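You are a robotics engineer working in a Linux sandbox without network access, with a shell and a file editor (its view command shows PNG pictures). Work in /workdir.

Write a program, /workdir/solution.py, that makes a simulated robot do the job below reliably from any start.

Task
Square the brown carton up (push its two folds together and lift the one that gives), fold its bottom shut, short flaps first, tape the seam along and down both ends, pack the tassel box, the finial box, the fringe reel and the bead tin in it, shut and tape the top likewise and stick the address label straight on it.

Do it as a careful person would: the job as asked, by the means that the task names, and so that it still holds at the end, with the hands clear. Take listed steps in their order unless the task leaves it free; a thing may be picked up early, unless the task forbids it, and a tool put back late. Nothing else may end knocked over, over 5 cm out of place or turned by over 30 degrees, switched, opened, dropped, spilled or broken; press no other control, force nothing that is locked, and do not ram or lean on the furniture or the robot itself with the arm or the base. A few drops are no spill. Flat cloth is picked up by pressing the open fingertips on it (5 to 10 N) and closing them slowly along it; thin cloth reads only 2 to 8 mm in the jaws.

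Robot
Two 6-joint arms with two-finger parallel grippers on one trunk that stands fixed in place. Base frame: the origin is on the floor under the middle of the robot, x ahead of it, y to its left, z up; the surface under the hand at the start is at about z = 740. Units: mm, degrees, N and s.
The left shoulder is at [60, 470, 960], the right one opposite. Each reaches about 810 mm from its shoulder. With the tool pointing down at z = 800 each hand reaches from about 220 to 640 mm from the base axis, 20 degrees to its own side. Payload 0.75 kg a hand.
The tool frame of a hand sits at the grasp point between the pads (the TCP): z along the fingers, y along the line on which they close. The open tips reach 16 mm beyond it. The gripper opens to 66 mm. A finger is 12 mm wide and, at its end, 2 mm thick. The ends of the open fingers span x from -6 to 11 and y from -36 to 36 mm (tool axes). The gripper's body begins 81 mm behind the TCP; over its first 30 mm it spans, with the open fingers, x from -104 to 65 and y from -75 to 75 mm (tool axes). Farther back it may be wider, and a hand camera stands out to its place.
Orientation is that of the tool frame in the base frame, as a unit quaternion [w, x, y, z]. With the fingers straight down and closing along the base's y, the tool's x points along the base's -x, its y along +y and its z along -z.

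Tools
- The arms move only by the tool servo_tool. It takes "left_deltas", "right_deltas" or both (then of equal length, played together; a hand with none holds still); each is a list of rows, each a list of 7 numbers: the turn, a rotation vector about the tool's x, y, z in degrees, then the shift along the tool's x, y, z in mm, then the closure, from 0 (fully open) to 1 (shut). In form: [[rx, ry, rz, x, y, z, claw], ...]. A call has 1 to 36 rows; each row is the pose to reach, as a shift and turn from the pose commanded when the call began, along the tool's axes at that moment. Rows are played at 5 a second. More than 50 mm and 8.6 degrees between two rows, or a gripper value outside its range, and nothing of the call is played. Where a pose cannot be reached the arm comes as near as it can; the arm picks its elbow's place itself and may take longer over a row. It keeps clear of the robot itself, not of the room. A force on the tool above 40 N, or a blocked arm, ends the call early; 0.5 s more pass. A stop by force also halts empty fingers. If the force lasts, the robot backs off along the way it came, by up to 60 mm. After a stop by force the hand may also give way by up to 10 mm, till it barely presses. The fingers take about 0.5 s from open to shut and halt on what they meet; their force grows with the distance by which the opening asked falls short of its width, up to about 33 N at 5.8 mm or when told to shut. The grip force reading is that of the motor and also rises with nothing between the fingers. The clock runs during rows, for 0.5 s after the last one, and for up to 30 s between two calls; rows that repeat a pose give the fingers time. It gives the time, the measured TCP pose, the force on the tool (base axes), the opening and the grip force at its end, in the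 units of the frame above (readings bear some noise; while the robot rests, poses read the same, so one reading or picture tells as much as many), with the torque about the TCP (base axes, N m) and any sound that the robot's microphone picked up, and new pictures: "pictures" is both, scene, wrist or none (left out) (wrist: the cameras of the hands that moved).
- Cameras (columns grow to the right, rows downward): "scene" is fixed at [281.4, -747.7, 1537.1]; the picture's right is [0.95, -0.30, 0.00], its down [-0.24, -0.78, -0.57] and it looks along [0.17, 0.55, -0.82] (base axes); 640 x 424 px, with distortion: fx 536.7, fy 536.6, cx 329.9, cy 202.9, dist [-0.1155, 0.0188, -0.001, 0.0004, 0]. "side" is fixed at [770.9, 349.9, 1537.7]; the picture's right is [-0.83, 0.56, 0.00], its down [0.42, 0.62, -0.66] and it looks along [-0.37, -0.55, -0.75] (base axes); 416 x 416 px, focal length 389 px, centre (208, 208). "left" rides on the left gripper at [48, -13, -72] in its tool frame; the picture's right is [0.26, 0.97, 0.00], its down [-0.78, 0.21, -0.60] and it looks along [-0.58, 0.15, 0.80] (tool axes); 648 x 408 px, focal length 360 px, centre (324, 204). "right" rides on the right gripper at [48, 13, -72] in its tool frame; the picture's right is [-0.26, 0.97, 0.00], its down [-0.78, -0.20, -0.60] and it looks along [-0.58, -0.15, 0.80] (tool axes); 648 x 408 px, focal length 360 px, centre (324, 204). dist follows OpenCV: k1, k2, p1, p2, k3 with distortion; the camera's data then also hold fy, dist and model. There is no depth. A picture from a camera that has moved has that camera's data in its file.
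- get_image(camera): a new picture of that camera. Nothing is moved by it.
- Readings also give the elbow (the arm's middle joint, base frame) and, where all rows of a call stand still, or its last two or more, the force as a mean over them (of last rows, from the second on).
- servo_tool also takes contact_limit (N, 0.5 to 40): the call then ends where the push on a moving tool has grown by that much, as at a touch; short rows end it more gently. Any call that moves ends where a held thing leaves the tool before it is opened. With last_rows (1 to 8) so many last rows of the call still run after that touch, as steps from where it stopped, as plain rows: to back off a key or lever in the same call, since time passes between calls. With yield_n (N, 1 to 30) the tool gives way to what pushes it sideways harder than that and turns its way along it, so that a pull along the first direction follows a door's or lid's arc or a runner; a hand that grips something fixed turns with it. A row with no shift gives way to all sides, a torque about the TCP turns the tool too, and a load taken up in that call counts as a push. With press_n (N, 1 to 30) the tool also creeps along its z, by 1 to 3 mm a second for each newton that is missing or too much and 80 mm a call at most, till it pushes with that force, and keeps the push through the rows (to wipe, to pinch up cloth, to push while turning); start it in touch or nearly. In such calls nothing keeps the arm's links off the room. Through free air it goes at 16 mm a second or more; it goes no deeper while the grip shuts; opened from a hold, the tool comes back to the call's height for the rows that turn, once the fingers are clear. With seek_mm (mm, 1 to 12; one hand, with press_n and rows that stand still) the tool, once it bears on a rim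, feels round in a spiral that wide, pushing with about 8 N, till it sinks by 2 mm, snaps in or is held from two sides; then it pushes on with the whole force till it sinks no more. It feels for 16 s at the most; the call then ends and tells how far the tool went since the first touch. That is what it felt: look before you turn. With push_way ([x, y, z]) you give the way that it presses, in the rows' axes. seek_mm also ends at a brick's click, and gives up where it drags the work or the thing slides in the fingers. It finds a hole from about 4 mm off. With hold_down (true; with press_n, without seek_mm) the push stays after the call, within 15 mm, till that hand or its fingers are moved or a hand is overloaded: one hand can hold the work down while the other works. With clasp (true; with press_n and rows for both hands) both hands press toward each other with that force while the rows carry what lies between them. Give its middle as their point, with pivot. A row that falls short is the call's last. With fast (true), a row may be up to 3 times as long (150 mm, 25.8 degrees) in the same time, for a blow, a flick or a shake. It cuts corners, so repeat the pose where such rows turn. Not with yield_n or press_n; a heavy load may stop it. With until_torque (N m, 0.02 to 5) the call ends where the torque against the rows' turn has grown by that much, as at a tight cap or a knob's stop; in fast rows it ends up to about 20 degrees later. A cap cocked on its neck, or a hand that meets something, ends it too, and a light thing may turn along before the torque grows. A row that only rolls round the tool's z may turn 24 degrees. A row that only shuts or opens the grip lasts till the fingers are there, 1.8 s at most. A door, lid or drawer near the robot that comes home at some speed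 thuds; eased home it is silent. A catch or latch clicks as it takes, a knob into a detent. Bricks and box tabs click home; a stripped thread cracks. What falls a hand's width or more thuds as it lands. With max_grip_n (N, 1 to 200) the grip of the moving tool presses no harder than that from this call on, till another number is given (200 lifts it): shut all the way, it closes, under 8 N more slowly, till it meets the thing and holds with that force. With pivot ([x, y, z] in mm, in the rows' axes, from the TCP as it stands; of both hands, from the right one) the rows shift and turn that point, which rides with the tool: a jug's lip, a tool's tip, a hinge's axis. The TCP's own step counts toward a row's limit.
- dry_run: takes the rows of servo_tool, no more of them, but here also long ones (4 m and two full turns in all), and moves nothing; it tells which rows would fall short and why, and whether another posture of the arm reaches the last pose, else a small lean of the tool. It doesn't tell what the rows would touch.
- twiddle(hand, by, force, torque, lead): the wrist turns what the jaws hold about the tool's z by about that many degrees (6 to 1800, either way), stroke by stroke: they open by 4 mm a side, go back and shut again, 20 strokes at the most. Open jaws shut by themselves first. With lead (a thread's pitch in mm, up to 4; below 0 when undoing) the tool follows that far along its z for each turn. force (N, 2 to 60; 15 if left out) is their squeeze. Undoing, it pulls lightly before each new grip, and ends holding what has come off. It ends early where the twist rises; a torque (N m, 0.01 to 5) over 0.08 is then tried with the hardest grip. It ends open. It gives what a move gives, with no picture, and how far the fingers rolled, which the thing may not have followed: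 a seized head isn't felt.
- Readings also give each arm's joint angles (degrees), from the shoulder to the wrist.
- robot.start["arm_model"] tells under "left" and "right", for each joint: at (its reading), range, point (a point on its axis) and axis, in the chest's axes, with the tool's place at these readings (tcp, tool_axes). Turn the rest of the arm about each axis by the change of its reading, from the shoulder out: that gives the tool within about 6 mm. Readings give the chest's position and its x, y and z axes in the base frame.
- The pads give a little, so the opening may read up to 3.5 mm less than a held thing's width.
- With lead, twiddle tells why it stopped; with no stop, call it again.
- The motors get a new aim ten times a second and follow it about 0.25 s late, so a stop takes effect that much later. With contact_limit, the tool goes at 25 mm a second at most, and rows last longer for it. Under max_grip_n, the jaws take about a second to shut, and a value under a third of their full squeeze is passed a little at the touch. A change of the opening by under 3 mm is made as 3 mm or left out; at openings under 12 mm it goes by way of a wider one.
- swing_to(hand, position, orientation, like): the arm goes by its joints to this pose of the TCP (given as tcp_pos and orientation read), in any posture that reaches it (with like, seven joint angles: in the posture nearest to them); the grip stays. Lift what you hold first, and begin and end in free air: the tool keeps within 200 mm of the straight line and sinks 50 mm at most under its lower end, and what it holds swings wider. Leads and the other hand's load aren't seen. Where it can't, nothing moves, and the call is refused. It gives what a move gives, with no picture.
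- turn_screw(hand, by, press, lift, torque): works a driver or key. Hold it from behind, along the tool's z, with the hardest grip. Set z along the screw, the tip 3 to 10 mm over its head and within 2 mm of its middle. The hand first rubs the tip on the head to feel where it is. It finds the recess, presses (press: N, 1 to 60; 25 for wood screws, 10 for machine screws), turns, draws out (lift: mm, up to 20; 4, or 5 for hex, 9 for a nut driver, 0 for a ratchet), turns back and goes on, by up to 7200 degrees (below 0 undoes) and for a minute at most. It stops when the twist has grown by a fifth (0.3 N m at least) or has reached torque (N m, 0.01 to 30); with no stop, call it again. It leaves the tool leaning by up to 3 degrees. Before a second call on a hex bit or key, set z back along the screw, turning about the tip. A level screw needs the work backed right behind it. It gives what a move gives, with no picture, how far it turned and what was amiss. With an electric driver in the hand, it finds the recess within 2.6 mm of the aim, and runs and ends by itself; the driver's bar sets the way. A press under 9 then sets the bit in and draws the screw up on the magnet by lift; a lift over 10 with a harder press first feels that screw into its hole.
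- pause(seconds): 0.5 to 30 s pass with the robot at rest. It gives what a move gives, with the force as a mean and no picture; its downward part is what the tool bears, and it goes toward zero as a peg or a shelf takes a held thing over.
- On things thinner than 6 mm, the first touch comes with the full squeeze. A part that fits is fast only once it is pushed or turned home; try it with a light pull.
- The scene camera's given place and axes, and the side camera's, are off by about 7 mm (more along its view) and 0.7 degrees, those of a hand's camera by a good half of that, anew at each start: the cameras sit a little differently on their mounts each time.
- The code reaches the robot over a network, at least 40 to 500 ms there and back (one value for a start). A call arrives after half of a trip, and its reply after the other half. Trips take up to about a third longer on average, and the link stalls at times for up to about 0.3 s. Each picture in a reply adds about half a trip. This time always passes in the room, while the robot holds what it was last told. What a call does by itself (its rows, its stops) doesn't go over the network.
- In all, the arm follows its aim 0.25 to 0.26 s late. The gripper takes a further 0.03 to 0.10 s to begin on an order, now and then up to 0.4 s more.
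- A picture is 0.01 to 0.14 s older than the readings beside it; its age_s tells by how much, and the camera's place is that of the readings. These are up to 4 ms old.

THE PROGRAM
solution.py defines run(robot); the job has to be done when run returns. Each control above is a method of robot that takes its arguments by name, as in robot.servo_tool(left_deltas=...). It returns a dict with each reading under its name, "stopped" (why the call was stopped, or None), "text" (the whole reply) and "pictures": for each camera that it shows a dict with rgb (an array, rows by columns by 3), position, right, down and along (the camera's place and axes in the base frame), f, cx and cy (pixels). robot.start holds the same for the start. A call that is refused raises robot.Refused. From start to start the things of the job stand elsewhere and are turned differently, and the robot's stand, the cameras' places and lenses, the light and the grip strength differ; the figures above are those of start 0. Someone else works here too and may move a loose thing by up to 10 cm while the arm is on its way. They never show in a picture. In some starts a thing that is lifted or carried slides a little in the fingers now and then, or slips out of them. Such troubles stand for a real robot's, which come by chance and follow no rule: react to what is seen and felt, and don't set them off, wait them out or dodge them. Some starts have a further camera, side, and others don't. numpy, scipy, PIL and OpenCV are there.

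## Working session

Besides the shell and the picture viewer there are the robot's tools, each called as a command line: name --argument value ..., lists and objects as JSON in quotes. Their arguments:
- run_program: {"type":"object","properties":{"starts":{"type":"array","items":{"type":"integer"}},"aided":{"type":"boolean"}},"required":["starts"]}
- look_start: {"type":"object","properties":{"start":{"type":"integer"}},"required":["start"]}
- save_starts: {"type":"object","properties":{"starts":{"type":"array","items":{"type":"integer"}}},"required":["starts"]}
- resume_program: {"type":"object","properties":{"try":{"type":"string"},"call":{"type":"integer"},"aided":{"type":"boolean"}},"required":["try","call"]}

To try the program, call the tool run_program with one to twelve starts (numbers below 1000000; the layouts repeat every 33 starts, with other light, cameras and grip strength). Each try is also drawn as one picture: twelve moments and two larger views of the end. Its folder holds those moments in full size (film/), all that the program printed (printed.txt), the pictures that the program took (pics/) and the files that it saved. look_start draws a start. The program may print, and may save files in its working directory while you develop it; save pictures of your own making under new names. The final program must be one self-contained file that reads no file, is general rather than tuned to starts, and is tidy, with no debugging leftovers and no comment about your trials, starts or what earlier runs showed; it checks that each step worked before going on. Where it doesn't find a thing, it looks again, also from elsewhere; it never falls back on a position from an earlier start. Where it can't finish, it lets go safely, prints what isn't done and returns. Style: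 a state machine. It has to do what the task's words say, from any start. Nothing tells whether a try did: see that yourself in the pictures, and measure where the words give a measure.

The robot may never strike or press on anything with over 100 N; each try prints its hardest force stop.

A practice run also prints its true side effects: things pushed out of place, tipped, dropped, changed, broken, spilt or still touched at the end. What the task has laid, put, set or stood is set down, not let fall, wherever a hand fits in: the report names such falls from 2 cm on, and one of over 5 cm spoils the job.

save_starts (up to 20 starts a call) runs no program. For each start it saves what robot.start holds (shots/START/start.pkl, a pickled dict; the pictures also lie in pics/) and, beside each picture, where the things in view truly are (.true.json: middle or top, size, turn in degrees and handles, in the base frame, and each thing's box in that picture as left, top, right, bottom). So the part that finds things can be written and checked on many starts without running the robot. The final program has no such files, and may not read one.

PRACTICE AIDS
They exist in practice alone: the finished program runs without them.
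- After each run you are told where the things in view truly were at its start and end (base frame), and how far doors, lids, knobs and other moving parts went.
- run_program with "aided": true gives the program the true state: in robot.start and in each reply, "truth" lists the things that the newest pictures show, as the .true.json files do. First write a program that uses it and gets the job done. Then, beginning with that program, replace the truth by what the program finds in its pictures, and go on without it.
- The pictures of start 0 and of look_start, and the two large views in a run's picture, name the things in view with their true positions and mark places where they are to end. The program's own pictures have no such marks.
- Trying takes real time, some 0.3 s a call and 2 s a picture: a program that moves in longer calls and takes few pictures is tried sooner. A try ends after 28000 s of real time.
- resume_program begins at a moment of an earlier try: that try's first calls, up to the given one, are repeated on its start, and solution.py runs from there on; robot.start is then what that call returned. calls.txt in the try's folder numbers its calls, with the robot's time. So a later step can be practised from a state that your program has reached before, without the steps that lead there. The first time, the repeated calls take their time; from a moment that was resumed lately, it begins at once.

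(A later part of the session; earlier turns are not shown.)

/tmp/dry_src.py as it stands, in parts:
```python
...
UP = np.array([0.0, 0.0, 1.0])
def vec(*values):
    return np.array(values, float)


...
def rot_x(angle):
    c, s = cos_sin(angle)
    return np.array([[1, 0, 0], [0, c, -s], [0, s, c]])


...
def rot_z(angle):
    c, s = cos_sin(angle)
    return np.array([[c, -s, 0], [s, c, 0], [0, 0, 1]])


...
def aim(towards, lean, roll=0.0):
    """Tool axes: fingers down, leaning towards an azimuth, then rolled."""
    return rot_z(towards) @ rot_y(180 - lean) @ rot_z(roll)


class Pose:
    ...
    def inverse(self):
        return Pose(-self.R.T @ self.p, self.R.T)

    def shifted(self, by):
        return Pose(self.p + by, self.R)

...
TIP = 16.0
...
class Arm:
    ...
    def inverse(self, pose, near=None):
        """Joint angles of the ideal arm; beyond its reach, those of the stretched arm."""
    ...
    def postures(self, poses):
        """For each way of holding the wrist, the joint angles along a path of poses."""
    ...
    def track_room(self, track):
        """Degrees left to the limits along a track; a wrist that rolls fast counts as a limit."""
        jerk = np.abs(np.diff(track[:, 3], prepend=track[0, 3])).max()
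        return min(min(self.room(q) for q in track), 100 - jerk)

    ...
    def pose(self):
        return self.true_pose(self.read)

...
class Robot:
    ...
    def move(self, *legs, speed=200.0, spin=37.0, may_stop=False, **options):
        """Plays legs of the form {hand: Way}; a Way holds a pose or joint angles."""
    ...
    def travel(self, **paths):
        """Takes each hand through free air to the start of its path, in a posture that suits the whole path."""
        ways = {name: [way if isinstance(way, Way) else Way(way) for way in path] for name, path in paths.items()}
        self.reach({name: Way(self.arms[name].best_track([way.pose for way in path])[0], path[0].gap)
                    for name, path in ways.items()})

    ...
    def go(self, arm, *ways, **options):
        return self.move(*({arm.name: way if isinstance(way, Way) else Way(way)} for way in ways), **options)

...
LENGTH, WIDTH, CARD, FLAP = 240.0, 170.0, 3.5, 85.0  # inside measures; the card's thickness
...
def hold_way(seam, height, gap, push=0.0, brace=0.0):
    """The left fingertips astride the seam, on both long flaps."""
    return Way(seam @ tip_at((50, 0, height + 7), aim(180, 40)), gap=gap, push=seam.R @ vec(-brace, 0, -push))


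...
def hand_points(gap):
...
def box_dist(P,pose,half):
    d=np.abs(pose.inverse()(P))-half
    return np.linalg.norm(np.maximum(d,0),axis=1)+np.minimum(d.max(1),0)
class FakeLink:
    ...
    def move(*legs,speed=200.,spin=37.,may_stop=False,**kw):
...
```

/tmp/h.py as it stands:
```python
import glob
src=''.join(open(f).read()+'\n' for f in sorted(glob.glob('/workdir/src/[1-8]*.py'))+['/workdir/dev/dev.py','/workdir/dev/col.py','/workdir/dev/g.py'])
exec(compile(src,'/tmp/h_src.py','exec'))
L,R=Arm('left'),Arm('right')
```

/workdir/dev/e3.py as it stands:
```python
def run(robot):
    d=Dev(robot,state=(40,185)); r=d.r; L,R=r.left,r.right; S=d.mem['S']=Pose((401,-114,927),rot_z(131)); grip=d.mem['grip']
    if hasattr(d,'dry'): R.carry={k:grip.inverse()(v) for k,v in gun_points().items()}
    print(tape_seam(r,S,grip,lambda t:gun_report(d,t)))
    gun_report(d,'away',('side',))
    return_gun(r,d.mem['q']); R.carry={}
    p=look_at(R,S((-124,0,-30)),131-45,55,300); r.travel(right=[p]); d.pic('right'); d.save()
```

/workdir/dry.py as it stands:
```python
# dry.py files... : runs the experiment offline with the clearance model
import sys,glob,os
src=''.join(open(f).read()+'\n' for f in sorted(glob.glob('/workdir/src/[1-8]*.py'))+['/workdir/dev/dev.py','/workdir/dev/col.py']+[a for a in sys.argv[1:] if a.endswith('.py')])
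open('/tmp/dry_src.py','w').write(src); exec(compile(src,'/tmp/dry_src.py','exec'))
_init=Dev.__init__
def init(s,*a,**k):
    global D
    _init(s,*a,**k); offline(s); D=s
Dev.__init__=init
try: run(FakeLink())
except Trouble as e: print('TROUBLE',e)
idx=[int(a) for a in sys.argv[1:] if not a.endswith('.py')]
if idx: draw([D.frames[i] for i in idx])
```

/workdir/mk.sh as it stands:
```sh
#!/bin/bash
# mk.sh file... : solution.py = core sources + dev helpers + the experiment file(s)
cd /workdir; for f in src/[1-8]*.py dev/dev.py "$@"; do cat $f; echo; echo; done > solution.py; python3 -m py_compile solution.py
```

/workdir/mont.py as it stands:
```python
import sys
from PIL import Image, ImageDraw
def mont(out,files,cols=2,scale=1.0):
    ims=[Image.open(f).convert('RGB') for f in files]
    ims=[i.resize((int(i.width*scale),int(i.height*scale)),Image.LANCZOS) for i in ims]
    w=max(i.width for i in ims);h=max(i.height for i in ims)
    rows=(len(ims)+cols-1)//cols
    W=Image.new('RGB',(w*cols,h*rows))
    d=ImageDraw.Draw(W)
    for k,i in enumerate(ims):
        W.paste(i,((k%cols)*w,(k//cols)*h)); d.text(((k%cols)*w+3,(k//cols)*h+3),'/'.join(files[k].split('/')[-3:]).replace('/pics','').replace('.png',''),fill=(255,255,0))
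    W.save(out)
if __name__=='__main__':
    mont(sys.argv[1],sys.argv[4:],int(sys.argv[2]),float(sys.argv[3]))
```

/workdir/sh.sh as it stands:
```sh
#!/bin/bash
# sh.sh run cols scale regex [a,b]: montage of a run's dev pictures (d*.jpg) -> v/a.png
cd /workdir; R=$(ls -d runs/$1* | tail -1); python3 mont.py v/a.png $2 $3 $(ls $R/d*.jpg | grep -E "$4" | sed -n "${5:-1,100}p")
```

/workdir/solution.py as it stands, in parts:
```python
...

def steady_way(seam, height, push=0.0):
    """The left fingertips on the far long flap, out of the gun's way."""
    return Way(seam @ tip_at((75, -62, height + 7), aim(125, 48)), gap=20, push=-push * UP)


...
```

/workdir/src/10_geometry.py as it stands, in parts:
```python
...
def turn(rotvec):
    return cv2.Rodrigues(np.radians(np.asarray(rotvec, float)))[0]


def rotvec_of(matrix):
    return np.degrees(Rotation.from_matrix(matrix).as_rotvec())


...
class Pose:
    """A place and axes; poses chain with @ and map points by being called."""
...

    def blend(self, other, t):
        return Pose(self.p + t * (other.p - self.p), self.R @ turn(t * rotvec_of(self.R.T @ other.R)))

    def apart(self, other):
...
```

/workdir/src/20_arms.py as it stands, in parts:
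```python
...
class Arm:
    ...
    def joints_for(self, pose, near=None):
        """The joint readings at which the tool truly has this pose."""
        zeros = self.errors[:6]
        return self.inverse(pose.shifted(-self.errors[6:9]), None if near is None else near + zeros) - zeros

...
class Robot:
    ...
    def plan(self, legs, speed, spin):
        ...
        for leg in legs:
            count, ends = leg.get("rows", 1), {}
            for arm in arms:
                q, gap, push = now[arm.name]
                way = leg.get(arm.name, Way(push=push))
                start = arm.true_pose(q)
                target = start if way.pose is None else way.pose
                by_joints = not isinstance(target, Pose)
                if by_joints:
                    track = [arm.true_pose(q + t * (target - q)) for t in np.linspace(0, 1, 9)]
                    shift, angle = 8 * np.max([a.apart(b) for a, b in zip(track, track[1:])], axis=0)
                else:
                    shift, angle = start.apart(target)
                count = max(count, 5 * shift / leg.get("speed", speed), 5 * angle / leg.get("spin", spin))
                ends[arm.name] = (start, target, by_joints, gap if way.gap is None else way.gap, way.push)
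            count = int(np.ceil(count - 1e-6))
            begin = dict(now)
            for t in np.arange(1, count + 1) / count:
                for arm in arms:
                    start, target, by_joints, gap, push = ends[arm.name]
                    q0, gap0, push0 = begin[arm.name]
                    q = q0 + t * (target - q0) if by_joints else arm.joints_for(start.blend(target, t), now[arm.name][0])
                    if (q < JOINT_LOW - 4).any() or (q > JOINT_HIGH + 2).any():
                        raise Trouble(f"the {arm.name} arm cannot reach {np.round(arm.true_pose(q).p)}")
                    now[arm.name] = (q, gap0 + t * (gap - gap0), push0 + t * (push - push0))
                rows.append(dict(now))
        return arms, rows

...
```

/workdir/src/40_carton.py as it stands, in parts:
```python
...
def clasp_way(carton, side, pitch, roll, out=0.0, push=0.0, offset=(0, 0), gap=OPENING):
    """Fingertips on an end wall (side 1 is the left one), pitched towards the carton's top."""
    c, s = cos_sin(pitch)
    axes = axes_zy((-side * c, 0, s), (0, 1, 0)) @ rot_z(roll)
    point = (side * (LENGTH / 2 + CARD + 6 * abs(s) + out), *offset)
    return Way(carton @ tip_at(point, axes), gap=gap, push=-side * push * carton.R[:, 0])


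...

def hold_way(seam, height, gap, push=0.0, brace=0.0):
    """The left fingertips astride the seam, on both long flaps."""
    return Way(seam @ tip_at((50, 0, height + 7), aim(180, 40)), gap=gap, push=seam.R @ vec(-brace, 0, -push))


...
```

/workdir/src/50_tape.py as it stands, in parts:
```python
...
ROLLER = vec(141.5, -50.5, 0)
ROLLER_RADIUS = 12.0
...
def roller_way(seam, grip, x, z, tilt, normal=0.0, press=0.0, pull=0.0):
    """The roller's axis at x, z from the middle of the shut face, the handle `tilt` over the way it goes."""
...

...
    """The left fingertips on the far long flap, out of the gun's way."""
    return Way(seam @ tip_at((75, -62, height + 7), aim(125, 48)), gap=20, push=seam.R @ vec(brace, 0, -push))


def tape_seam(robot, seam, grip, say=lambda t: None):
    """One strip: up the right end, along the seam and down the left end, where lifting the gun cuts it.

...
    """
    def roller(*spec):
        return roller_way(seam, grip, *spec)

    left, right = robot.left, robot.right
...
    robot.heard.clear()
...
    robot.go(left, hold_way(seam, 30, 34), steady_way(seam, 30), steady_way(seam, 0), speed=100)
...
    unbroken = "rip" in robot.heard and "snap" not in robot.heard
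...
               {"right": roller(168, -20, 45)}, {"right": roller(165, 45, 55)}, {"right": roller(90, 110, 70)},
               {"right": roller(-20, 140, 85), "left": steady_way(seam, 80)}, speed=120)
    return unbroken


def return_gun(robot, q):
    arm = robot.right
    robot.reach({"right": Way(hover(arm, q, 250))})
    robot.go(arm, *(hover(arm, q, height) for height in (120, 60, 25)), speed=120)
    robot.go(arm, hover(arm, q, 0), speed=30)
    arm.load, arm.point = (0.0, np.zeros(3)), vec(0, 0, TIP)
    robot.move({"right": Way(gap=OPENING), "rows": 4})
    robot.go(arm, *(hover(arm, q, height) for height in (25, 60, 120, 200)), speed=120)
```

resume_program --try "040_start18" --call 185 --aided true

```text
start 18: the program ran to its end; ended at 454 s after 21 calls; force stops 0; side effects: none; picture: runs/044_start18/film.png
truly, at the start (base frame, mm): brown carton middle [435.0, -115.0, 742.0], turned -90.0 degrees; tassel box middle [305.0, 103.0, 755.0], turned 164.0 degrees; brown carton inside top [390.0, -115.0, 828.0], turned -90.0 degrees; finial box middle [437.0, 223.0, 757.0], turned -154.0 degrees; fringe reel middle [431.0, 52.0, 759.0], turned 13.0 degrees; bead tin middle [343.0, 252.0, 757.0], turned -142.0 degrees; address label middle [540.0, 130.0, 815.0], turned -90.0 degrees; brown carton front bottom flap middle [341.0, -115.0, 742.0], turned to 0.0 degrees (shut 90.0, open 0.0); brown carton left wall middle [435.0, -80.0, 749.0], turned to 2.0 degrees (shut 90.0, open 0.0); brown carton left bottom flap middle [345.0, -80.0, 749.0], turned to 0.0 degrees (shut 90.0, open 0.0); brown carton back wall middle [435.0, -285.0, 752.0], turned to 178.0 degrees (shut 90.0, open 0.0); brown carton back bottom flap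 middle [341.0, -285.0, 752.0], turned to 0.0 degrees (shut 90.0, open 0.0); brown carton left top flap middle [525.0, -80.0, 749.0], turned to 0.0 degrees (shut 90.0, open 0.0); brown carton front top flap middle [529.0, -115.0, 742.0], turned to 0.0 degrees (shut 90.0, open 0.0); brown carton back top flap middle [529.0, -285.0, 752.0], turned to 0.0 degrees (shut 90.0, open 0.0); label feeder middle [566.0, 130.0, 777.0], turned -90.0 degrees
truly, at the end (base frame, mm): brown carton middle [339.0, -177.0, 876.0], turned -48.0 degrees; tassel box middle [300.0, 361.0, 755.0], turned -180.0 degrees; brown carton inside top [404.0, -119.0, 921.0], turned -48.0 degrees; finial box middle [437.0, 223.0, 757.0], turned -154.0 degrees; fringe reel middle [416.0, 369.0, 759.0], turned 60.0 degrees; bead tin middle [343.0, 252.0, 757.0], turned -142.0 degrees; address label middle [540.0, 130.0, 815.0], turned -90.0 degrees; brown carton left bottom flap middle [352.0, -62.0, 923.0], turned to 90.2 degrees (shut 90.0, open 0.0); brown carton back bottom flap middle [440.0, -93.0, 927.0], turned to 90.3 degrees (shut 90.0, open 0.0); brown carton left wall middle [325.0, -29.0, 876.0], turned to 88.4 degrees (shut 90.0, open 0.0); brown carton back wall middle [472.0, -65.0, 876.0], turned to 91.6 degrees (shut 90.0, open 0.0); brown carton front bottom flap middle [371.0, -148.0, 927.0], turned to 90.3 degrees (shut 90.0, open 0.0); brown carton right bottom flap middle [458.0, -179.0, 923.0], turned to 90.4 degrees (shut 90.0, open 0.0); brown carton right wall middle [486.0, -212.0, 876.0], turned to 88.4 degrees (shut 90.0, open 0.0); brown carton left top flap middle [325.0, -29.0, 787.0], turned to -0.0 degrees (shut 90.0, open 0.0); brown carton back top flap middle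 [471.0, -65.0, 783.0], turned to 1.8 degrees (shut 90.0, open 0.0)
truly, parts that move: brown carton front bottom flap turns from 90 (shut) to 0 (open) degrees: 0 at the start, 0 to 90.3 on the way, 90.3 at the end; brown carton left wall turns from 90 (shut) to 0 (open) degrees: 2 at the start, 2 to 88.4 on the way, 88.4 at the end; brown carton left bottom flap turns from 90 (shut) to 0 (open) degrees: 0 at the start, 0 to 90.5 on the way, 90.2 at the end; brown carton back wall turns from 90 (shut) to 0 (open) degrees: 178 at the start, 91.6 to 178 on the way, 91.6 at the end; brown carton back bottom flap turns from 90 (shut) to 0 (open) degrees: 0 at the start, 0 to 90.3 on the way, 90.3 at the end; brown carton left top flap turns from 90 (shut) to 0 (open) degrees: 0 at the start, 0 to 0 on the way, -0 at the end; brown carton front top flap turns from 90 (shut) to 0 (open) degrees: 0 at the start, 0 to 0 on the way, 0 at the end; brown carton back top flap turns from 90 (shut) to 0 (open) degrees: 0 at the start, 0 to 4.5 on the way, 1.8 at the end
   ! 188 servo_tool ['heard: rip, rip']
[189] edge roller true [-142.6    0.8   -0.3] hand [-129.8    0.1    6.3] aim [-114.    -3.    13.8] pry 4 1 F [ -7.2 -10.6   1.7] gap 22.2 in [404.0, -118.0, 921.0] -48.0 [90, 90] []
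   ! 190 servo_tool ['heard: snap, rip']
[191] mid roller true [-12.8  11.4  13.7] hand [-15.   -4.7  19.5] aim [-10.   -3.   13.7] pry -0 -3 F [-3.  7. -2.] gap 21.8 in [404.0, -118.0, 921.0] -48.0 [90, 90] []
   ! 193 servo_tool ['heard: rip, rip']
[195] far roller true [102.7  11.2  13.7] hand [114.9  -0.7   6.8] aim [112.   -3.   13.7] pry 4 -2 F [-13.2   9.9  -3.6] gap 22.2 in [406.0, -116.0, 921.0] -48.0 [90, 90] []
   ! 196 servo_tool ['heard: snap, rip, rip']
[197] down roller true [84.2 11.5 15.6] hand [108.4 -10.3 -24.9] aim [135.5  -3.  -65.2] pry 14 -4 F [ 4.8 -3.1 10.2] gap 25.5 in [405.0, -117.0, 921.0] -48.0 [90, 90] []
   ! 198 servo_tool ['heard: snap']
False
[199] away roller true [-13.4  13.7 126.7] hand [-24.4  -5.  136.3] aim [-20.   -3.  141.8] pry -3 -3 F [ 0.8 -1.7 -9.8] gap 22.0 in [404.0, -119.0, 921.0] -48.0 [90, 90] []
== checkpoint 206
```

```bash
cd /workdir; ./sh.sh 044 3 1.2 .
```

```text
(no output)
```

View /workdir/v/a.png

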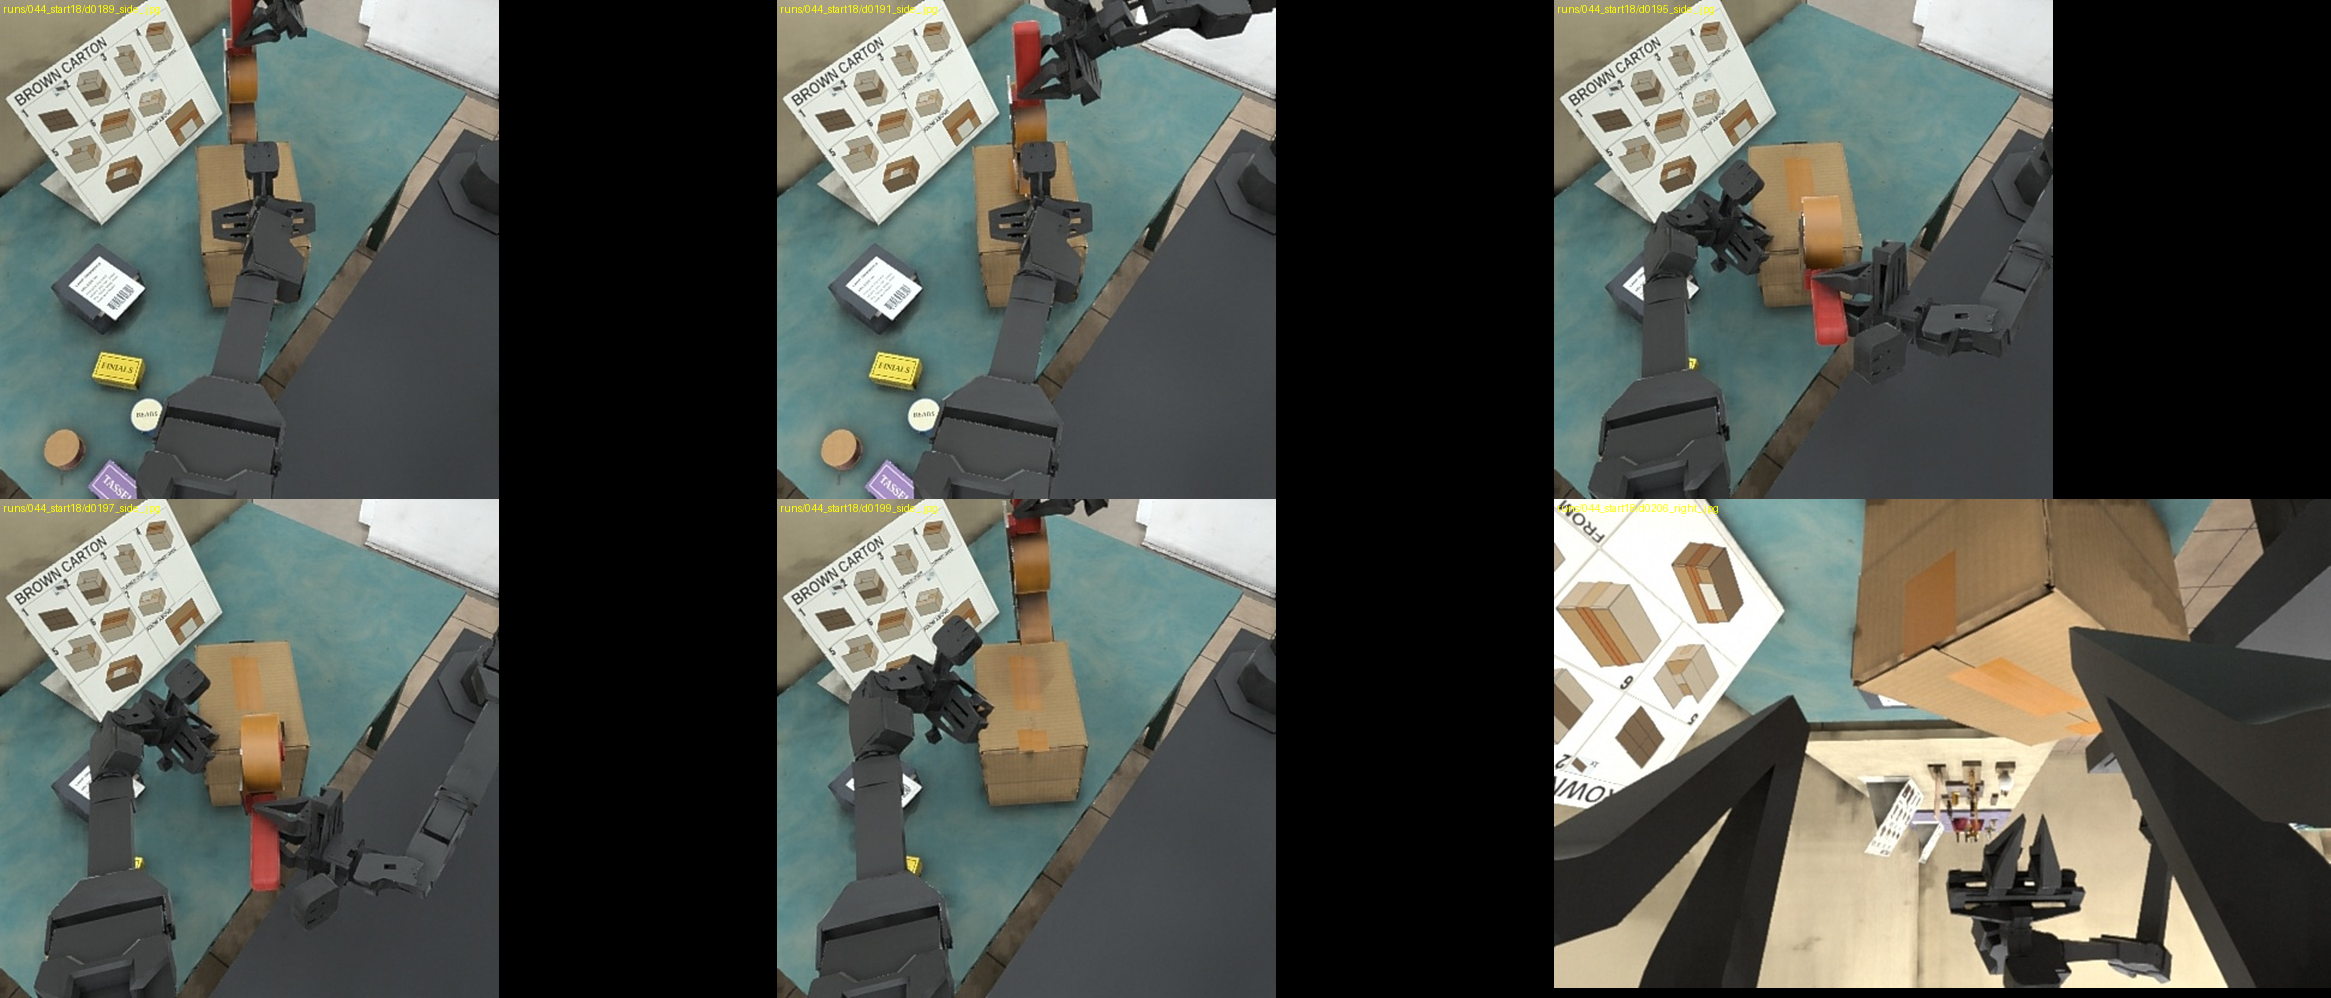

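```bash
cd /workdir
python3 - <<'E'
p='/workdir/src/50_tape.py'; s=open(p).read()
a=s.index('def tape_seam('); b=s.index('def return_gun(')
s=s[:a]+'''def tape_seam(robot, seam, grip, say=lambda t: None):
    """One strip: up the right end, along the seam and down the left end, where lifting the gun cuts it.

    The gun twists in the fingers unless it pushes lengthwise, so it is turned in the air at each edge.
    """
    def roller(*spec):
        return roller_way(seam, grip, *spec)

    left, right = robot.left, robot.right
    wall, leg, top = LENGTH / 2 + CARD + ROLLER_RADIUS, -60, ROLLER_RADIUS
    robot.travel(right=[roller(-175, 90, 110), roller(-wall, leg, 132), roller(0, top, 80), roller(wall, leg, 28)])
    robot.go(right, roller(-165, 0, 125), roller(-150, leg, 132))
    robot.heard.clear()
    holding = left.pose((0, 0, TIP))
    robot.move({"right": roller(-wall, leg, 132)},
               {"right": roller(-wall, leg, 132, 0, 11), "left": hold_way(seam, 0, 34, 22, 2), "rows": 4},
               {"right": roller(-wall, 0, 144, 0, 11)}, speed=30); say('wall')
    robot.move({"right": roller(-126, 14, 144, 0, 5), "left": hold_way(seam, 0, 34, 22)},
               {"right": roller(-116, 26, 138)}, speed=30); say('edge')
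    along = seam.R[:, 0]
    seam = seam.shifted(along * np.clip((left.pose((0, 0, TIP)) - holding) @ along, -8, 8))
    robot.go(right, roller(-114, 26, 84), roller(-113, 22, 84)); say('air')
    robot.move({"right": roller(-113, top, 84, 90, 6), "rows": 5}, {"rows": 2},
               {"right": roller(-10, top, 80, 90, 6, 1)}, speed=40); say('mid')
    longer = (seam.inverse() @ right.pose @ grip.inverse())(ROLLER)[2] - top - CARD / 2
    grip = grip.shifted(vec(-np.clip(longer, -6, 6), 0, 0))
    robot.go(left, hold_way(seam, 30, 34), steady_way(seam, 30), steady_way(seam, 0), speed=100)
    robot.move({"left": steady_way(seam, 0, 22), "rows": 3}, {"right": roller(110, top, 78, 90, 7, 1)},
               {"right": roller(128, 9, 78, 90, 7, 1)}, {"right": roller(146, 6, 78)}, speed=40); say('far')
    robot.go(right, roller(146, -4, 18)); say('air')
    robot.move({"right": roller(wall, -4, 18), "rows": 2},
               {"right": roller(wall, -4, 18, 180, 11), "left": steady_way(seam, 0, 22, 2), "rows": 5}, {"rows": 2}, speed=30); say('touch')
    robot.move({"right": roller(wall, leg, 28, 180, 11)}, {"rows": 2}, speed=30); say('down')
    unbroken = "rip" in robot.heard and "snap" not in robot.heard
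    robot.move({"right": roller(148, leg + 5, 32), "left": steady_way(seam, 0, 10), "rows": 3},
               {"right": roller(168, -20, 45)}, {"right": roller(165, 45, 55)}, {"right": roller(90, 110, 70)},
               {"right": roller(-20, 140, 85), "left": steady_way(seam, 80)}, speed=120)
    return unbroken


'''+s[b:]
s=s.replace('''def steady_way(seam, height, push=0.0):''','''def steady_way(seam, height, push=0.0, brace=0.0):''').replace("aim(125, 48)), gap=20, push=-push * UP)","aim(125, 48)), gap=20, push=seam.R @ vec(brace, 0, -push))")
open(p,'w').write(s)
E
python3 dry.py dev/g.py dev/e3.py | grep -E '^~|TROU' | cut -c1-190; ./mk.sh dev/g.py dev/e3.py
```

```text
~186 rows 4 room {'r': 55, 'r5': 41} 
~187 rows 6 room {'r': 43, 'r5': 62} 
~188 rows 13 room {'l': 39, 'l5': 34, 'r': 40, 'r5': 61} l.tip/fb:1@0 l.tip/bb:1@0 r.roller/rw:2@9 r.roller/rb:4@11 r.roller/fb:9@12 r.roller/bb:9@12
~189 rows 9 room {'l': 39, 'l5': 36, 'r': 41, 'r5': 67} l.tip/fb:1@0 l.tip/bb:1@0 r.roller/rw:2@0 r.roller/rb:4@0 r.roller/fb:6@1 r.roller/bb:6@1
~190 rows 9 room {'r': 53, 'r5': 34} r.roller/fb:-1@4 r.roller/bb:-1@4 r.roller/rb:0@3 r.roller/rw:1@4 r.plate/rw:11@2 r.plate/bb:12@2
~191 rows 22 room {'r': 75, 'r5': 31} r.roller/fb:0@18 r.roller/bb:0@18 r.roller/rw:2@4 r.roller/rb:4@18
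~192 rows 12 room {'l': 34, 'l5': 35} l.tip/bb:1@11
~193 rows 25 room {'l': 34, 'l5': 59, 'r': 64, 'r5': 34} r.roller/fb:-2@20 r.roller/bb:-2@20 r.roller/lw:-1@22 r.roller/lb:0@22 l.tip/bb:1@24 r.roller/rb:11@2 l.d405/r.plate:18@12 l.d405/r.r
~194 rows 9 room {'r': 16, 'r5': 55} r.roller/lw:-2@0 r.plate/bb:-2@2 r.plate/lb:-2@2 r.roller/lb:-2@6 r.plate/lw:-1@3 r.roller/fb:1@1 r.roller/bb:1@1 l.d405/r.roll:19@1
~195 rows 9 room {'l': 34, 'l5': 59, 'r': 18, 'r5': 86} r.roller/lw:-2@0 r.roller/fb:-2@1 r.roller/bb:-2@1 r.roller/lb:-1@0 l.tip/bb:1@8 r.plate/lw:7@1 r.plate/lb:10@8
~196 rows 8 room {'r': 20, 'r5': 80} r.roller/lb:-2@0 r.plate/lw:-2@3 r.roller/lw:-2@4 r.plate/lb:0@2 r.roller/fb:1@0 r.roller/bb:1@0 r.plate/bb:2@2
~197 rows 24 room {'l': 34, 'l5': 59, 'r': 25, 'r5': 57} r.roller/lw:-1@1 r.plate/lw:0@0 l.tip/bb:1@16 l.d405/r.plate:19@16 l.d405/r.roll:20@13
~198 rows 31 room {'r': 25, 'r5': 22} 
~199 rows 11 room {'r': 25, 'r5': 22} 
~200 rows 5 room {'r': 33, 'r5': 22} r.roll/table:0@4 r.plate/table:0@4 r.roller/table:4@4
~201 rows 4 room {'r': 35, 'r5': 22} r.roll/table:0@0 r.plate/table:0@0 r.roller/table:4@0
~202 rows 11 room {'r': 25, 'r5': 22} 
~203 rows 35 room {'r': 26, 'r5': 24} 
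```

```bash
cd /workdir; python3 - <<'E'
p='/workdir/src/10_geometry.py'; s=open(p).read()
s=s.replace('''    def blend(self, other, t):
        return Pose(self.p + t * (other.p - self.p), self.R @ turn(t * rotvec_of(self.R.T @ other.R)))
''','''    def blend(self, other, t, about=(0, 0, 0)):
        """Part of the way to another pose; the point `about` goes straight."""
        axes = self.R @ turn(t * rotvec_of(self.R.T @ other.R))
        return Pose((1 - t) * self(about) + t * other(about) - axes @ about, axes)
''')
open(p,'w').write(s)
p='/workdir/src/20_arms.py'; s=open(p).read()
s=s.replace('''                    q = q0 + t * (target - q0) if by_joints else arm.joints_for(start.blend(target, t), now[arm.name][0])
''','''                    if by_joints:
                        q = q0 + t * (target - q0)
                    else:
                        q = arm.joints_for(start.blend(target, t, arm.point), now[arm.name][0])
''')
open(p,'w').write(s)
E
python3 dry.py dev/g.py dev/e3.py | grep -E '^~|TROU' | cut -c1-150 | sed -n 4,12p; ./mk.sh dev/g.py dev/e3.py
```

```text
~189 rows 9 room {'l': 39, 'l5': 36, 'r': 41, 'r5': 67} l.tip/fb:1@0 l.tip/bb:1@0 r.roller/rw:2@0 r.roller/rb:4@0 r.roller/fb:6@1 r.roller/bb:6@1
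~190 rows 9 room {'r': 53, 'r5': 34} r.roller/fb:11@8 r.roller/bb:11@8
~191 rows 22 room {'r': 75, 'r5': 31} r.roller/fb:0@7 r.roller/bb:0@7 r.roller/rw:2@4 r.roller/rb:4@4
~192 rows 12 room {'l': 34, 'l5': 35} l.tip/bb:1@11
~193 rows 25 room {'l': 34, 'l5': 59, 'r': 64, 'r5': 34} r.roller/fb:-2@20 r.roller/bb:-2@20 r.roller/lw:-1@22 r.roller/lb:0@22 l.tip/bb:1@24 r.roller
~194 rows 9 room {'r': 16, 'r5': 56} r.roller/lw:0@8 r.roller/lb:1@8 r.roller/fb:6@2 r.roller/bb:6@2 l.d405/r.roll:19@1
~195 rows 9 room {'l': 34, 'l5': 59, 'r': 18, 'r5': 86} r.roller/lw:-2@0 r.roller/fb:-2@1 r.roller/bb:-2@1 r.roller/lb:-1@0 l.tip/bb:1@8 r.plate/lw:7@
~196 rows 8 room {'r': 20, 'r5': 80} r.roller/lb:-2@0 r.plate/lw:-2@4 r.roller/lw:-2@5 r.roller/fb:1@0 r.roller/bb:1@0 r.plate/lb:1@2 r.plate/bb:3@2
~197 rows 24 room {'l': 34, 'l5': 59, 'r': 25, 'r5': 57} r.plate/lw:-1@0 r.roller/lw:-1@1 l.tip/bb:1@16 l.d405/r.plate:19@17
```

resume_program --try "040_start18" --call 185 --aided true

```text
start 18: the program ran to its end; ended at 455 s after 28 calls; force stops 0; side effects: none; picture: runs/045_start18/film.png
truly, at the start (base frame, mm): brown carton middle [435.0, -115.0, 742.0], turned -90.0 degrees; tassel box middle [305.0, 103.0, 755.0], turned 164.0 degrees; brown carton inside top [390.0, -115.0, 828.0], turned -90.0 degrees; finial box middle [437.0, 223.0, 757.0], turned -154.0 degrees; fringe reel middle [431.0, 52.0, 759.0], turned 13.0 degrees; bead tin middle [343.0, 252.0, 757.0], turned -142.0 degrees; address label middle [540.0, 130.0, 815.0], turned -90.0 degrees; brown carton front bottom flap middle [341.0, -115.0, 742.0], turned to 0.0 degrees (shut 90.0, open 0.0); brown carton left wall middle [435.0, -80.0, 749.0], turned to 2.0 degrees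 (shut 90.0, open 0.0); brown carton left bottom flap middle [345.0, -80.0, 749.0], turned to 0.0 degrees (shut 90.0, open 0.0); brown carton back wall middle [435.0, -285.0, 752.0], turned to 178.0 degrees (shut 90.0, open 0.0); brown carton back bottom flap middle [341.0, -285.0, 752.0], turned to 0.0 degrees (shut 90.0, open 0.0); brown carton left top flap middle [525.0, -80.0, 749.0], turned to 0.0 degrees (shut 90.0, open 0.0); brown carton front top flap middle [529.0, -115.0, 742.0], turned to 0.0 degrees (shut 90.0, open 0.0); brown carton back top flap middle [529.0, -285.0, 752.0], turned to 0.0 degrees (shut 90.0, open 0.0); label feeder middle [566.0, 130.0, 777.0], turned -90.0 degrees
truly, at the end (base frame, mm): brown carton middle [337.0, -174.0, 876.0], turned -48.0 degrees; tassel box middle [300.0, 361.0, 755.0], turned -180.0 degrees; brown carton inside top [402.0, -116.0, 921.0], turned -48.0 degrees; finial box middle [437.0, 223.0, 757.0], turned -154.0 degrees; fringe reel middle [416.0, 369.0, 759.0], turned 60.0 degrees; bead tin middle [343.0, 252.0, 757.0], turned -142.0 degrees; address label middle [540.0, 130.0, 815.0], turned -90.0 degrees; brown carton left bottom flap middle [351.0, -60.0, 923.0], turned to 90.0 degrees (shut 90.0, open 0.0); brown carton back bottom flap middle [438.0, -91.0, 927.0], turned to 90.3 degrees (shut 90.0, open 0.0); brown carton back wall middle [470.0, -62.0, 876.0], turned to 91.6 degrees (shut 90.0, open 0.0); brown carton front bottom flap middle [370.0, -145.0, 927.0], turned to 90.3 degrees (shut 90.0, open 0.0); brown carton left wall middle [323.0, -27.0, 876.0], turned to 88.4 degrees (shut 90.0, open 0.0); brown carton right bottom flap middle [457.0, -176.0, 923.0], turned to 90.0 degrees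 (shut 90.0, open 0.0); brown carton right wall middle [485.0, -209.0, 876.0], turned to 88.4 degrees (shut 90.0, open 0.0); brown carton left top flap middle [323.0, -27.0, 787.0], turned to -0.0 degrees (shut 90.0, open 0.0); brown carton back top flap middle [469.0, -63.0, 783.0], turned to 2.2 degrees (shut 90.0, open 0.0)
truly, parts that move: brown carton front bottom flap turns from 90 (shut) to 0 (open) degrees: 0 at the start, 0 to 90.3 on the way, 90.3 at the end; brown carton left wall turns from 90 (shut) to 0 (open) degrees: 2 at the start, 2 to 88.4 on the way, 88.4 at the end; brown carton left bottom flap turns from 90 (shut) to 0 (open) degrees: 0 at the start, 0 to 90.1 on the way, 90 at the end; brown carton back wall turns from 90 (shut) to 0 (open) degrees: 178 at the start, 91.6 to 178 on the way, 91.6 at the end; brown carton back bottom flap turns from 90 (shut) to 0 (open) degrees: 0 at the start, 0 to 90.3 on the way, 90.3 at the end; brown carton left top flap turns from 90 (shut) to 0 (open) degrees: 0 at the start, 0 to 0 on the way, -0 at the end; brown carton front top flap turns from 90 (shut) to 0 (open) degrees: 0 at the start, 0 to 0 on the way, 0 at the end; brown carton back top flap turns from 90 (shut) to 0 (open) degrees: 0 at the start, 0 to 2.8 on the way, 2.2 at the end
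   ! 188 servo_tool ['heard: rip']
[189] wall roller true [-139.     2.1  -12.1] hand [-134.7    0.3    2.4] aim [-135.5   -3.     1.8] pry 5 1 F [ 5.2  9.3 -4.7] gap 22.2 in [401.0, -115.0, 921.0] -48.0 [90, 90] []
   ! 190 servo_tool ['heard: rip']
[191] edge roller true [-118.4   -0.4   15.9] hand [-115.    -4.4   26.1] aim [-116.    -3.    27.8] pry 3 0 F [-11.1 -11.2  -4.1] gap 22.0 in [402.0, -116.0, 921.0] -48.0 [90, 90] []
[193] air roller true [-123.8   -1.1   17.4] hand [-121.5   -4.    20.9] aim [-120.4   -3.    23.7] pry 1 1 F [ -3.8 -12.    0.7] gap 21.8 in [402.0, -116.0, 921.0] -48.0 [90, 90] []
   ! 194 servo_tool ['heard: rip, rip, rip']
[195] mid roller true [-21.2  -1.1  13.6] hand [-20.7  -6.2  16.7] aim [-17.4  -3.   13.8] pry 1 0 F [-2.9  7.6 -0.8] gap 21.8 in [402.0, -116.0, 921.0] -48.0 [90, 90] []
   ! 197 servo_tool ['heard: rip, rip, rip']
[198] far roller true [138.4   2.5   5.9] hand [139.5  -2.1   8.6] aim [139.2  -3.   10.6] pry 0 0 F [-8.4  9.3 -8.7] gap 21.8 in [402.0, -116.0, 921.0] -48.0 [90, 90] []
[200] air roller true [140.3   1.7  -0.7] hand [142.9  -2.7  -2.7] aim [141.4  -3.   -1.3] pry 1 0 F [-20.   12.9  -5. ] gap 21.8 in [402.0, -116.0, 921.0] -48.0 [90, 90] []
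   ! 201 servo_tool ['heard: rip']
[202] touch roller true [129.8   3.   -6. ] hand [128.7   0.4   0.3] aim [130.9  -3.   -1.3] pry -2 0 F [ 0.   4.  -8.3] gap 21.8 in [402.0, -116.0, 921.0] -48.0 [90, 90] []
   ! 203 servo_tool ['heard: rip']
[204] down roller true [131.2   5.  -60. ] hand [127.3   1.9 -52.3] aim [130.7  -3.  -56.9] pry -2 1 F [14.2 -5.1 -7.4] gap 21.8 in [403.0, -116.0, 921.0] -48.0 [90, 90] []
   ! 205 servo_tool ['heard: snap']
True
[206] away roller true [-22.2  -0.8 135.6] hand [-29.9  -4.  137.9] aim [-27.1  -3.  144.7] pry -2 1 F [ 0.4 -1.4 -8.1] gap 22.0 in [402.0, -116.0, 921.0] -48.0 [90, 90] []
== checkpoint 213
```

```bash
cd /workdir; ./sh.sh 045 3 1 . 8,10
```

```text
(no output)
```

View /workdir/v/a.png

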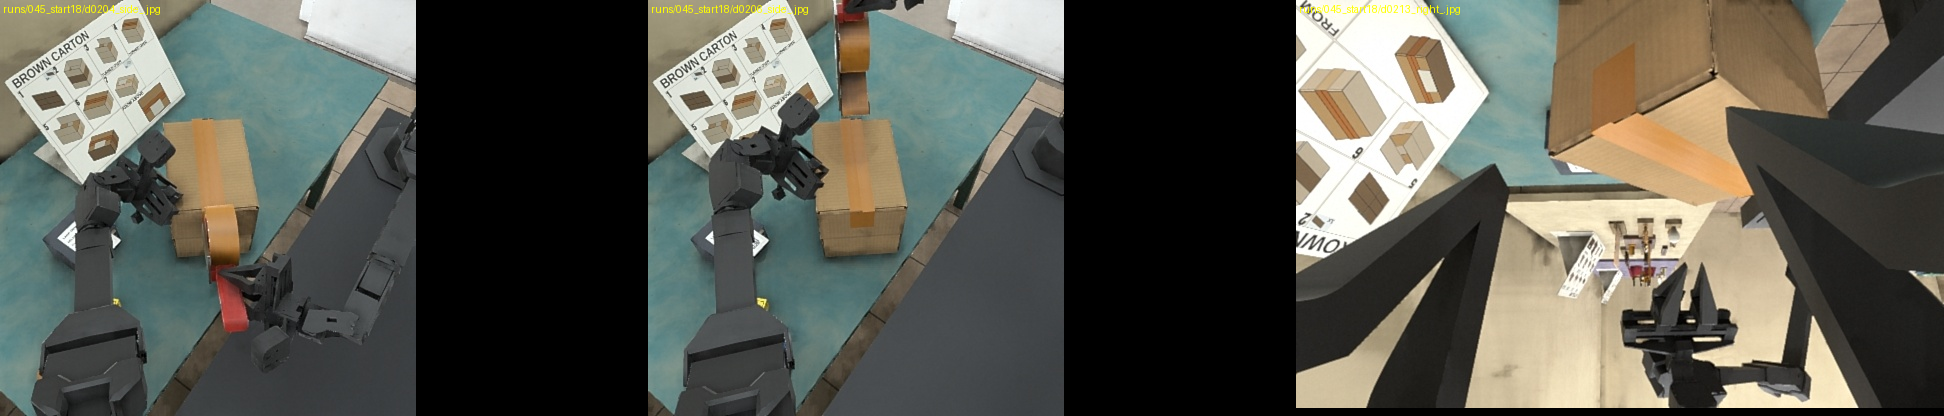

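```bash
cd /workdir
python3 - <<'E'
p='/workdir/src/50_tape.py'; s=open(p).read()
s=s.replace('''roller(-wall, leg, 132, 0, 11), "left": hold_way(seam, 0, 34, 22, 2), "rows": 4}''','''roller(-wall, leg, 132, 0, 11), "rows": 4}''').replace('''roller(-126, 14, 144, 0, 5), "left": hold_way(seam, 0, 34, 22)}''','''roller(-126, 14, 144, 0, 5)}''')
s=s.replace("along * np.clip((left.pose((0, 0, TIP)) - holding) @ along, -8, 8))","along * 0.6 * np.clip((left.pose((0, 0, TIP)) - holding) @ along, -12, 12))")
s=s.replace("roller(-114, 26, 84), roller(-113, 22, 84)","roller(-112, 27, 84), roller(-111, 23, 84)").replace("roller(-113, top, 84, 90, 6)","roller(-111, top, 84, 90, 6)")
open(p,'w').write(s)
p='/workdir/src/40_carton.py'; s=open(p).read()
s=s.replace("def hold_way(seam, height, gap, push=0.0, brace=0.0):","def hold_way(seam, height, gap, push=0.0):").replace("push=seam.R @ vec(-brace, 0, -push))","push=-push * UP)")
open(p,'w').write(s)
E
cat > /tmp/a.py <<'E'
exec(open('/tmp/h.py').read())
import itertools
O={'table':(Pose((500,0,640)),vec(2000,2000,100)),'platform':(Pose((0,0,783)),vec(215,700,50))}
HP=np.vstack([v for k,v in hand_points(66).items() if k not in('tip',)])
def path(C,az,azm,d,side,p0,pm,p1):
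    out=[]
    for a in np.linspace(0,180,19):
        z=np.interp(a,(0,25,120,165,180),(876,930,930,860,793))
        K=Pose((*C,z),rot_z(np.interp(a,(0,60,120,180),(az,azm,azm,az)))@rot_x(180+d*a))
        pitch=np.interp(a,(0,90,180),(p0,pm,-p1))
        out.append((K,clasp_way(K,side,pitch,0).pose))
    return out
for C in ((404,-118),):
  for az,azm in ((131,131),(131,110),(120,120),(120,100)):
    for d in (1,-1):
      for arm,side in ((L,1),(R,-1)):
        best=[]
        for p0,pm,p1 in itertools.product((15,25,35,45),(-30,-15,0,15,30),(22,32)):
            P=path(C,az,azm,d,side,p0,pm,p1)
            flip=rot_z(180) if P[-1][1].R[2,0]>0 else np.eye(3)
            poses=[Pose(p.p,p.R@flip) for K,p in P]
            t=max(arm.postures(poses),key=arm.track_room); room=arm.track_room(t)
            if room<0: best.append((room-100,p0,pm,p1)); continue
            cl=min(box_dist(p(HP),*o).min() for p in poses for o in O.values())
            cc=min(box_dist(p(HP[HP[:,2]<-30]),K,vec(124,89,136)).min() for (K,_),p in zip(P,poses))
            j5=np.abs(t[:,4]).min(); jerk=np.abs(np.diff(t[:,3])).max()
            best.append((round(min(room,cl,cc,j5)),p0,pm,p1,'room',round(room),'clear',round(cl),round(cc),'j5',round(j5),round(jerk),t[0].round(),t[-1].round()))
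        print(az,azm,d,arm.name,*max(best,key=lambda b:b[0]))
E
time python3 /tmp/a.py
```

```text
131 131 1 left -10 25 -30 32 room 15 clear -10 30 j5 29 21 [  69.   26.  116. -143.   31.  -24.] [  68.   37.  112. -146.   30.  160.]
131 131 1 right -113.9923293460688 15 -30 22
131 131 -1 left -10 25 -30 32 room 19 clear -10 30 j5 22 18 [ 69.  26. 116.  37. -31. 156.] [ 68.  37. 112.  34. -30. -20.]
131 131 -1 right -100.05215417395955 15 30 22
131 110 1 left -10 45 0 32 room 33 clear -10 13 j5 1 20 [  67.   23.  105.  -56.   15. -112.] [ 68.  37. 112.  34. -30. -20.]
131 110 1 right -105.44366757900444 35 -30 22
131 110 -1 left -10 25 -30 32 room 19 clear -10 30 j5 23 34 [ 69.  26. 116.  37. -31. 156.] [ 68.  37. 112.  34. -30. -20.]
131 110 -1 right 8 25 -15 32 room 8 clear 39 30 j5 97 6 [ 11.  57.  53.  55. 106.  58.] [  12.   62.   55.   48.   97. -128.]
120 120 1 left -101.37096665081663 45 0 22
120 120 1 right -104.09758041047259 15 -30 22
120 120 -1 left -100.99718479060354 45 -30 22
120 120 -1 right 15 15 15 32 room 15 clear 39 30 j5 84 5 [ 7. 50. 75. 64. 99. 50.] [  10.   52.   77.   53.   84. -133.]
120 100 1 left -101.37096665081663 45 -15 22
120 100 1 right 5 15 0 22 room 5 clear 22 45 j5 86 5 [   7.   50.   75. -116.  -99. -130.] [   8.   57.   74. -121.  -91.   44.]
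120 100 -1 left -100.99718479060354 45 -30 22
120 100 -1 right 18 15 -15 32 room 18 clear 39 30 j5 84 5 [ 7. 50. 75. 64. 99. 50.] [  10.   52.   77.   53.   84. -133.]
real	0m5.414s
user	0m5.353s
sys	0m0.093s
```

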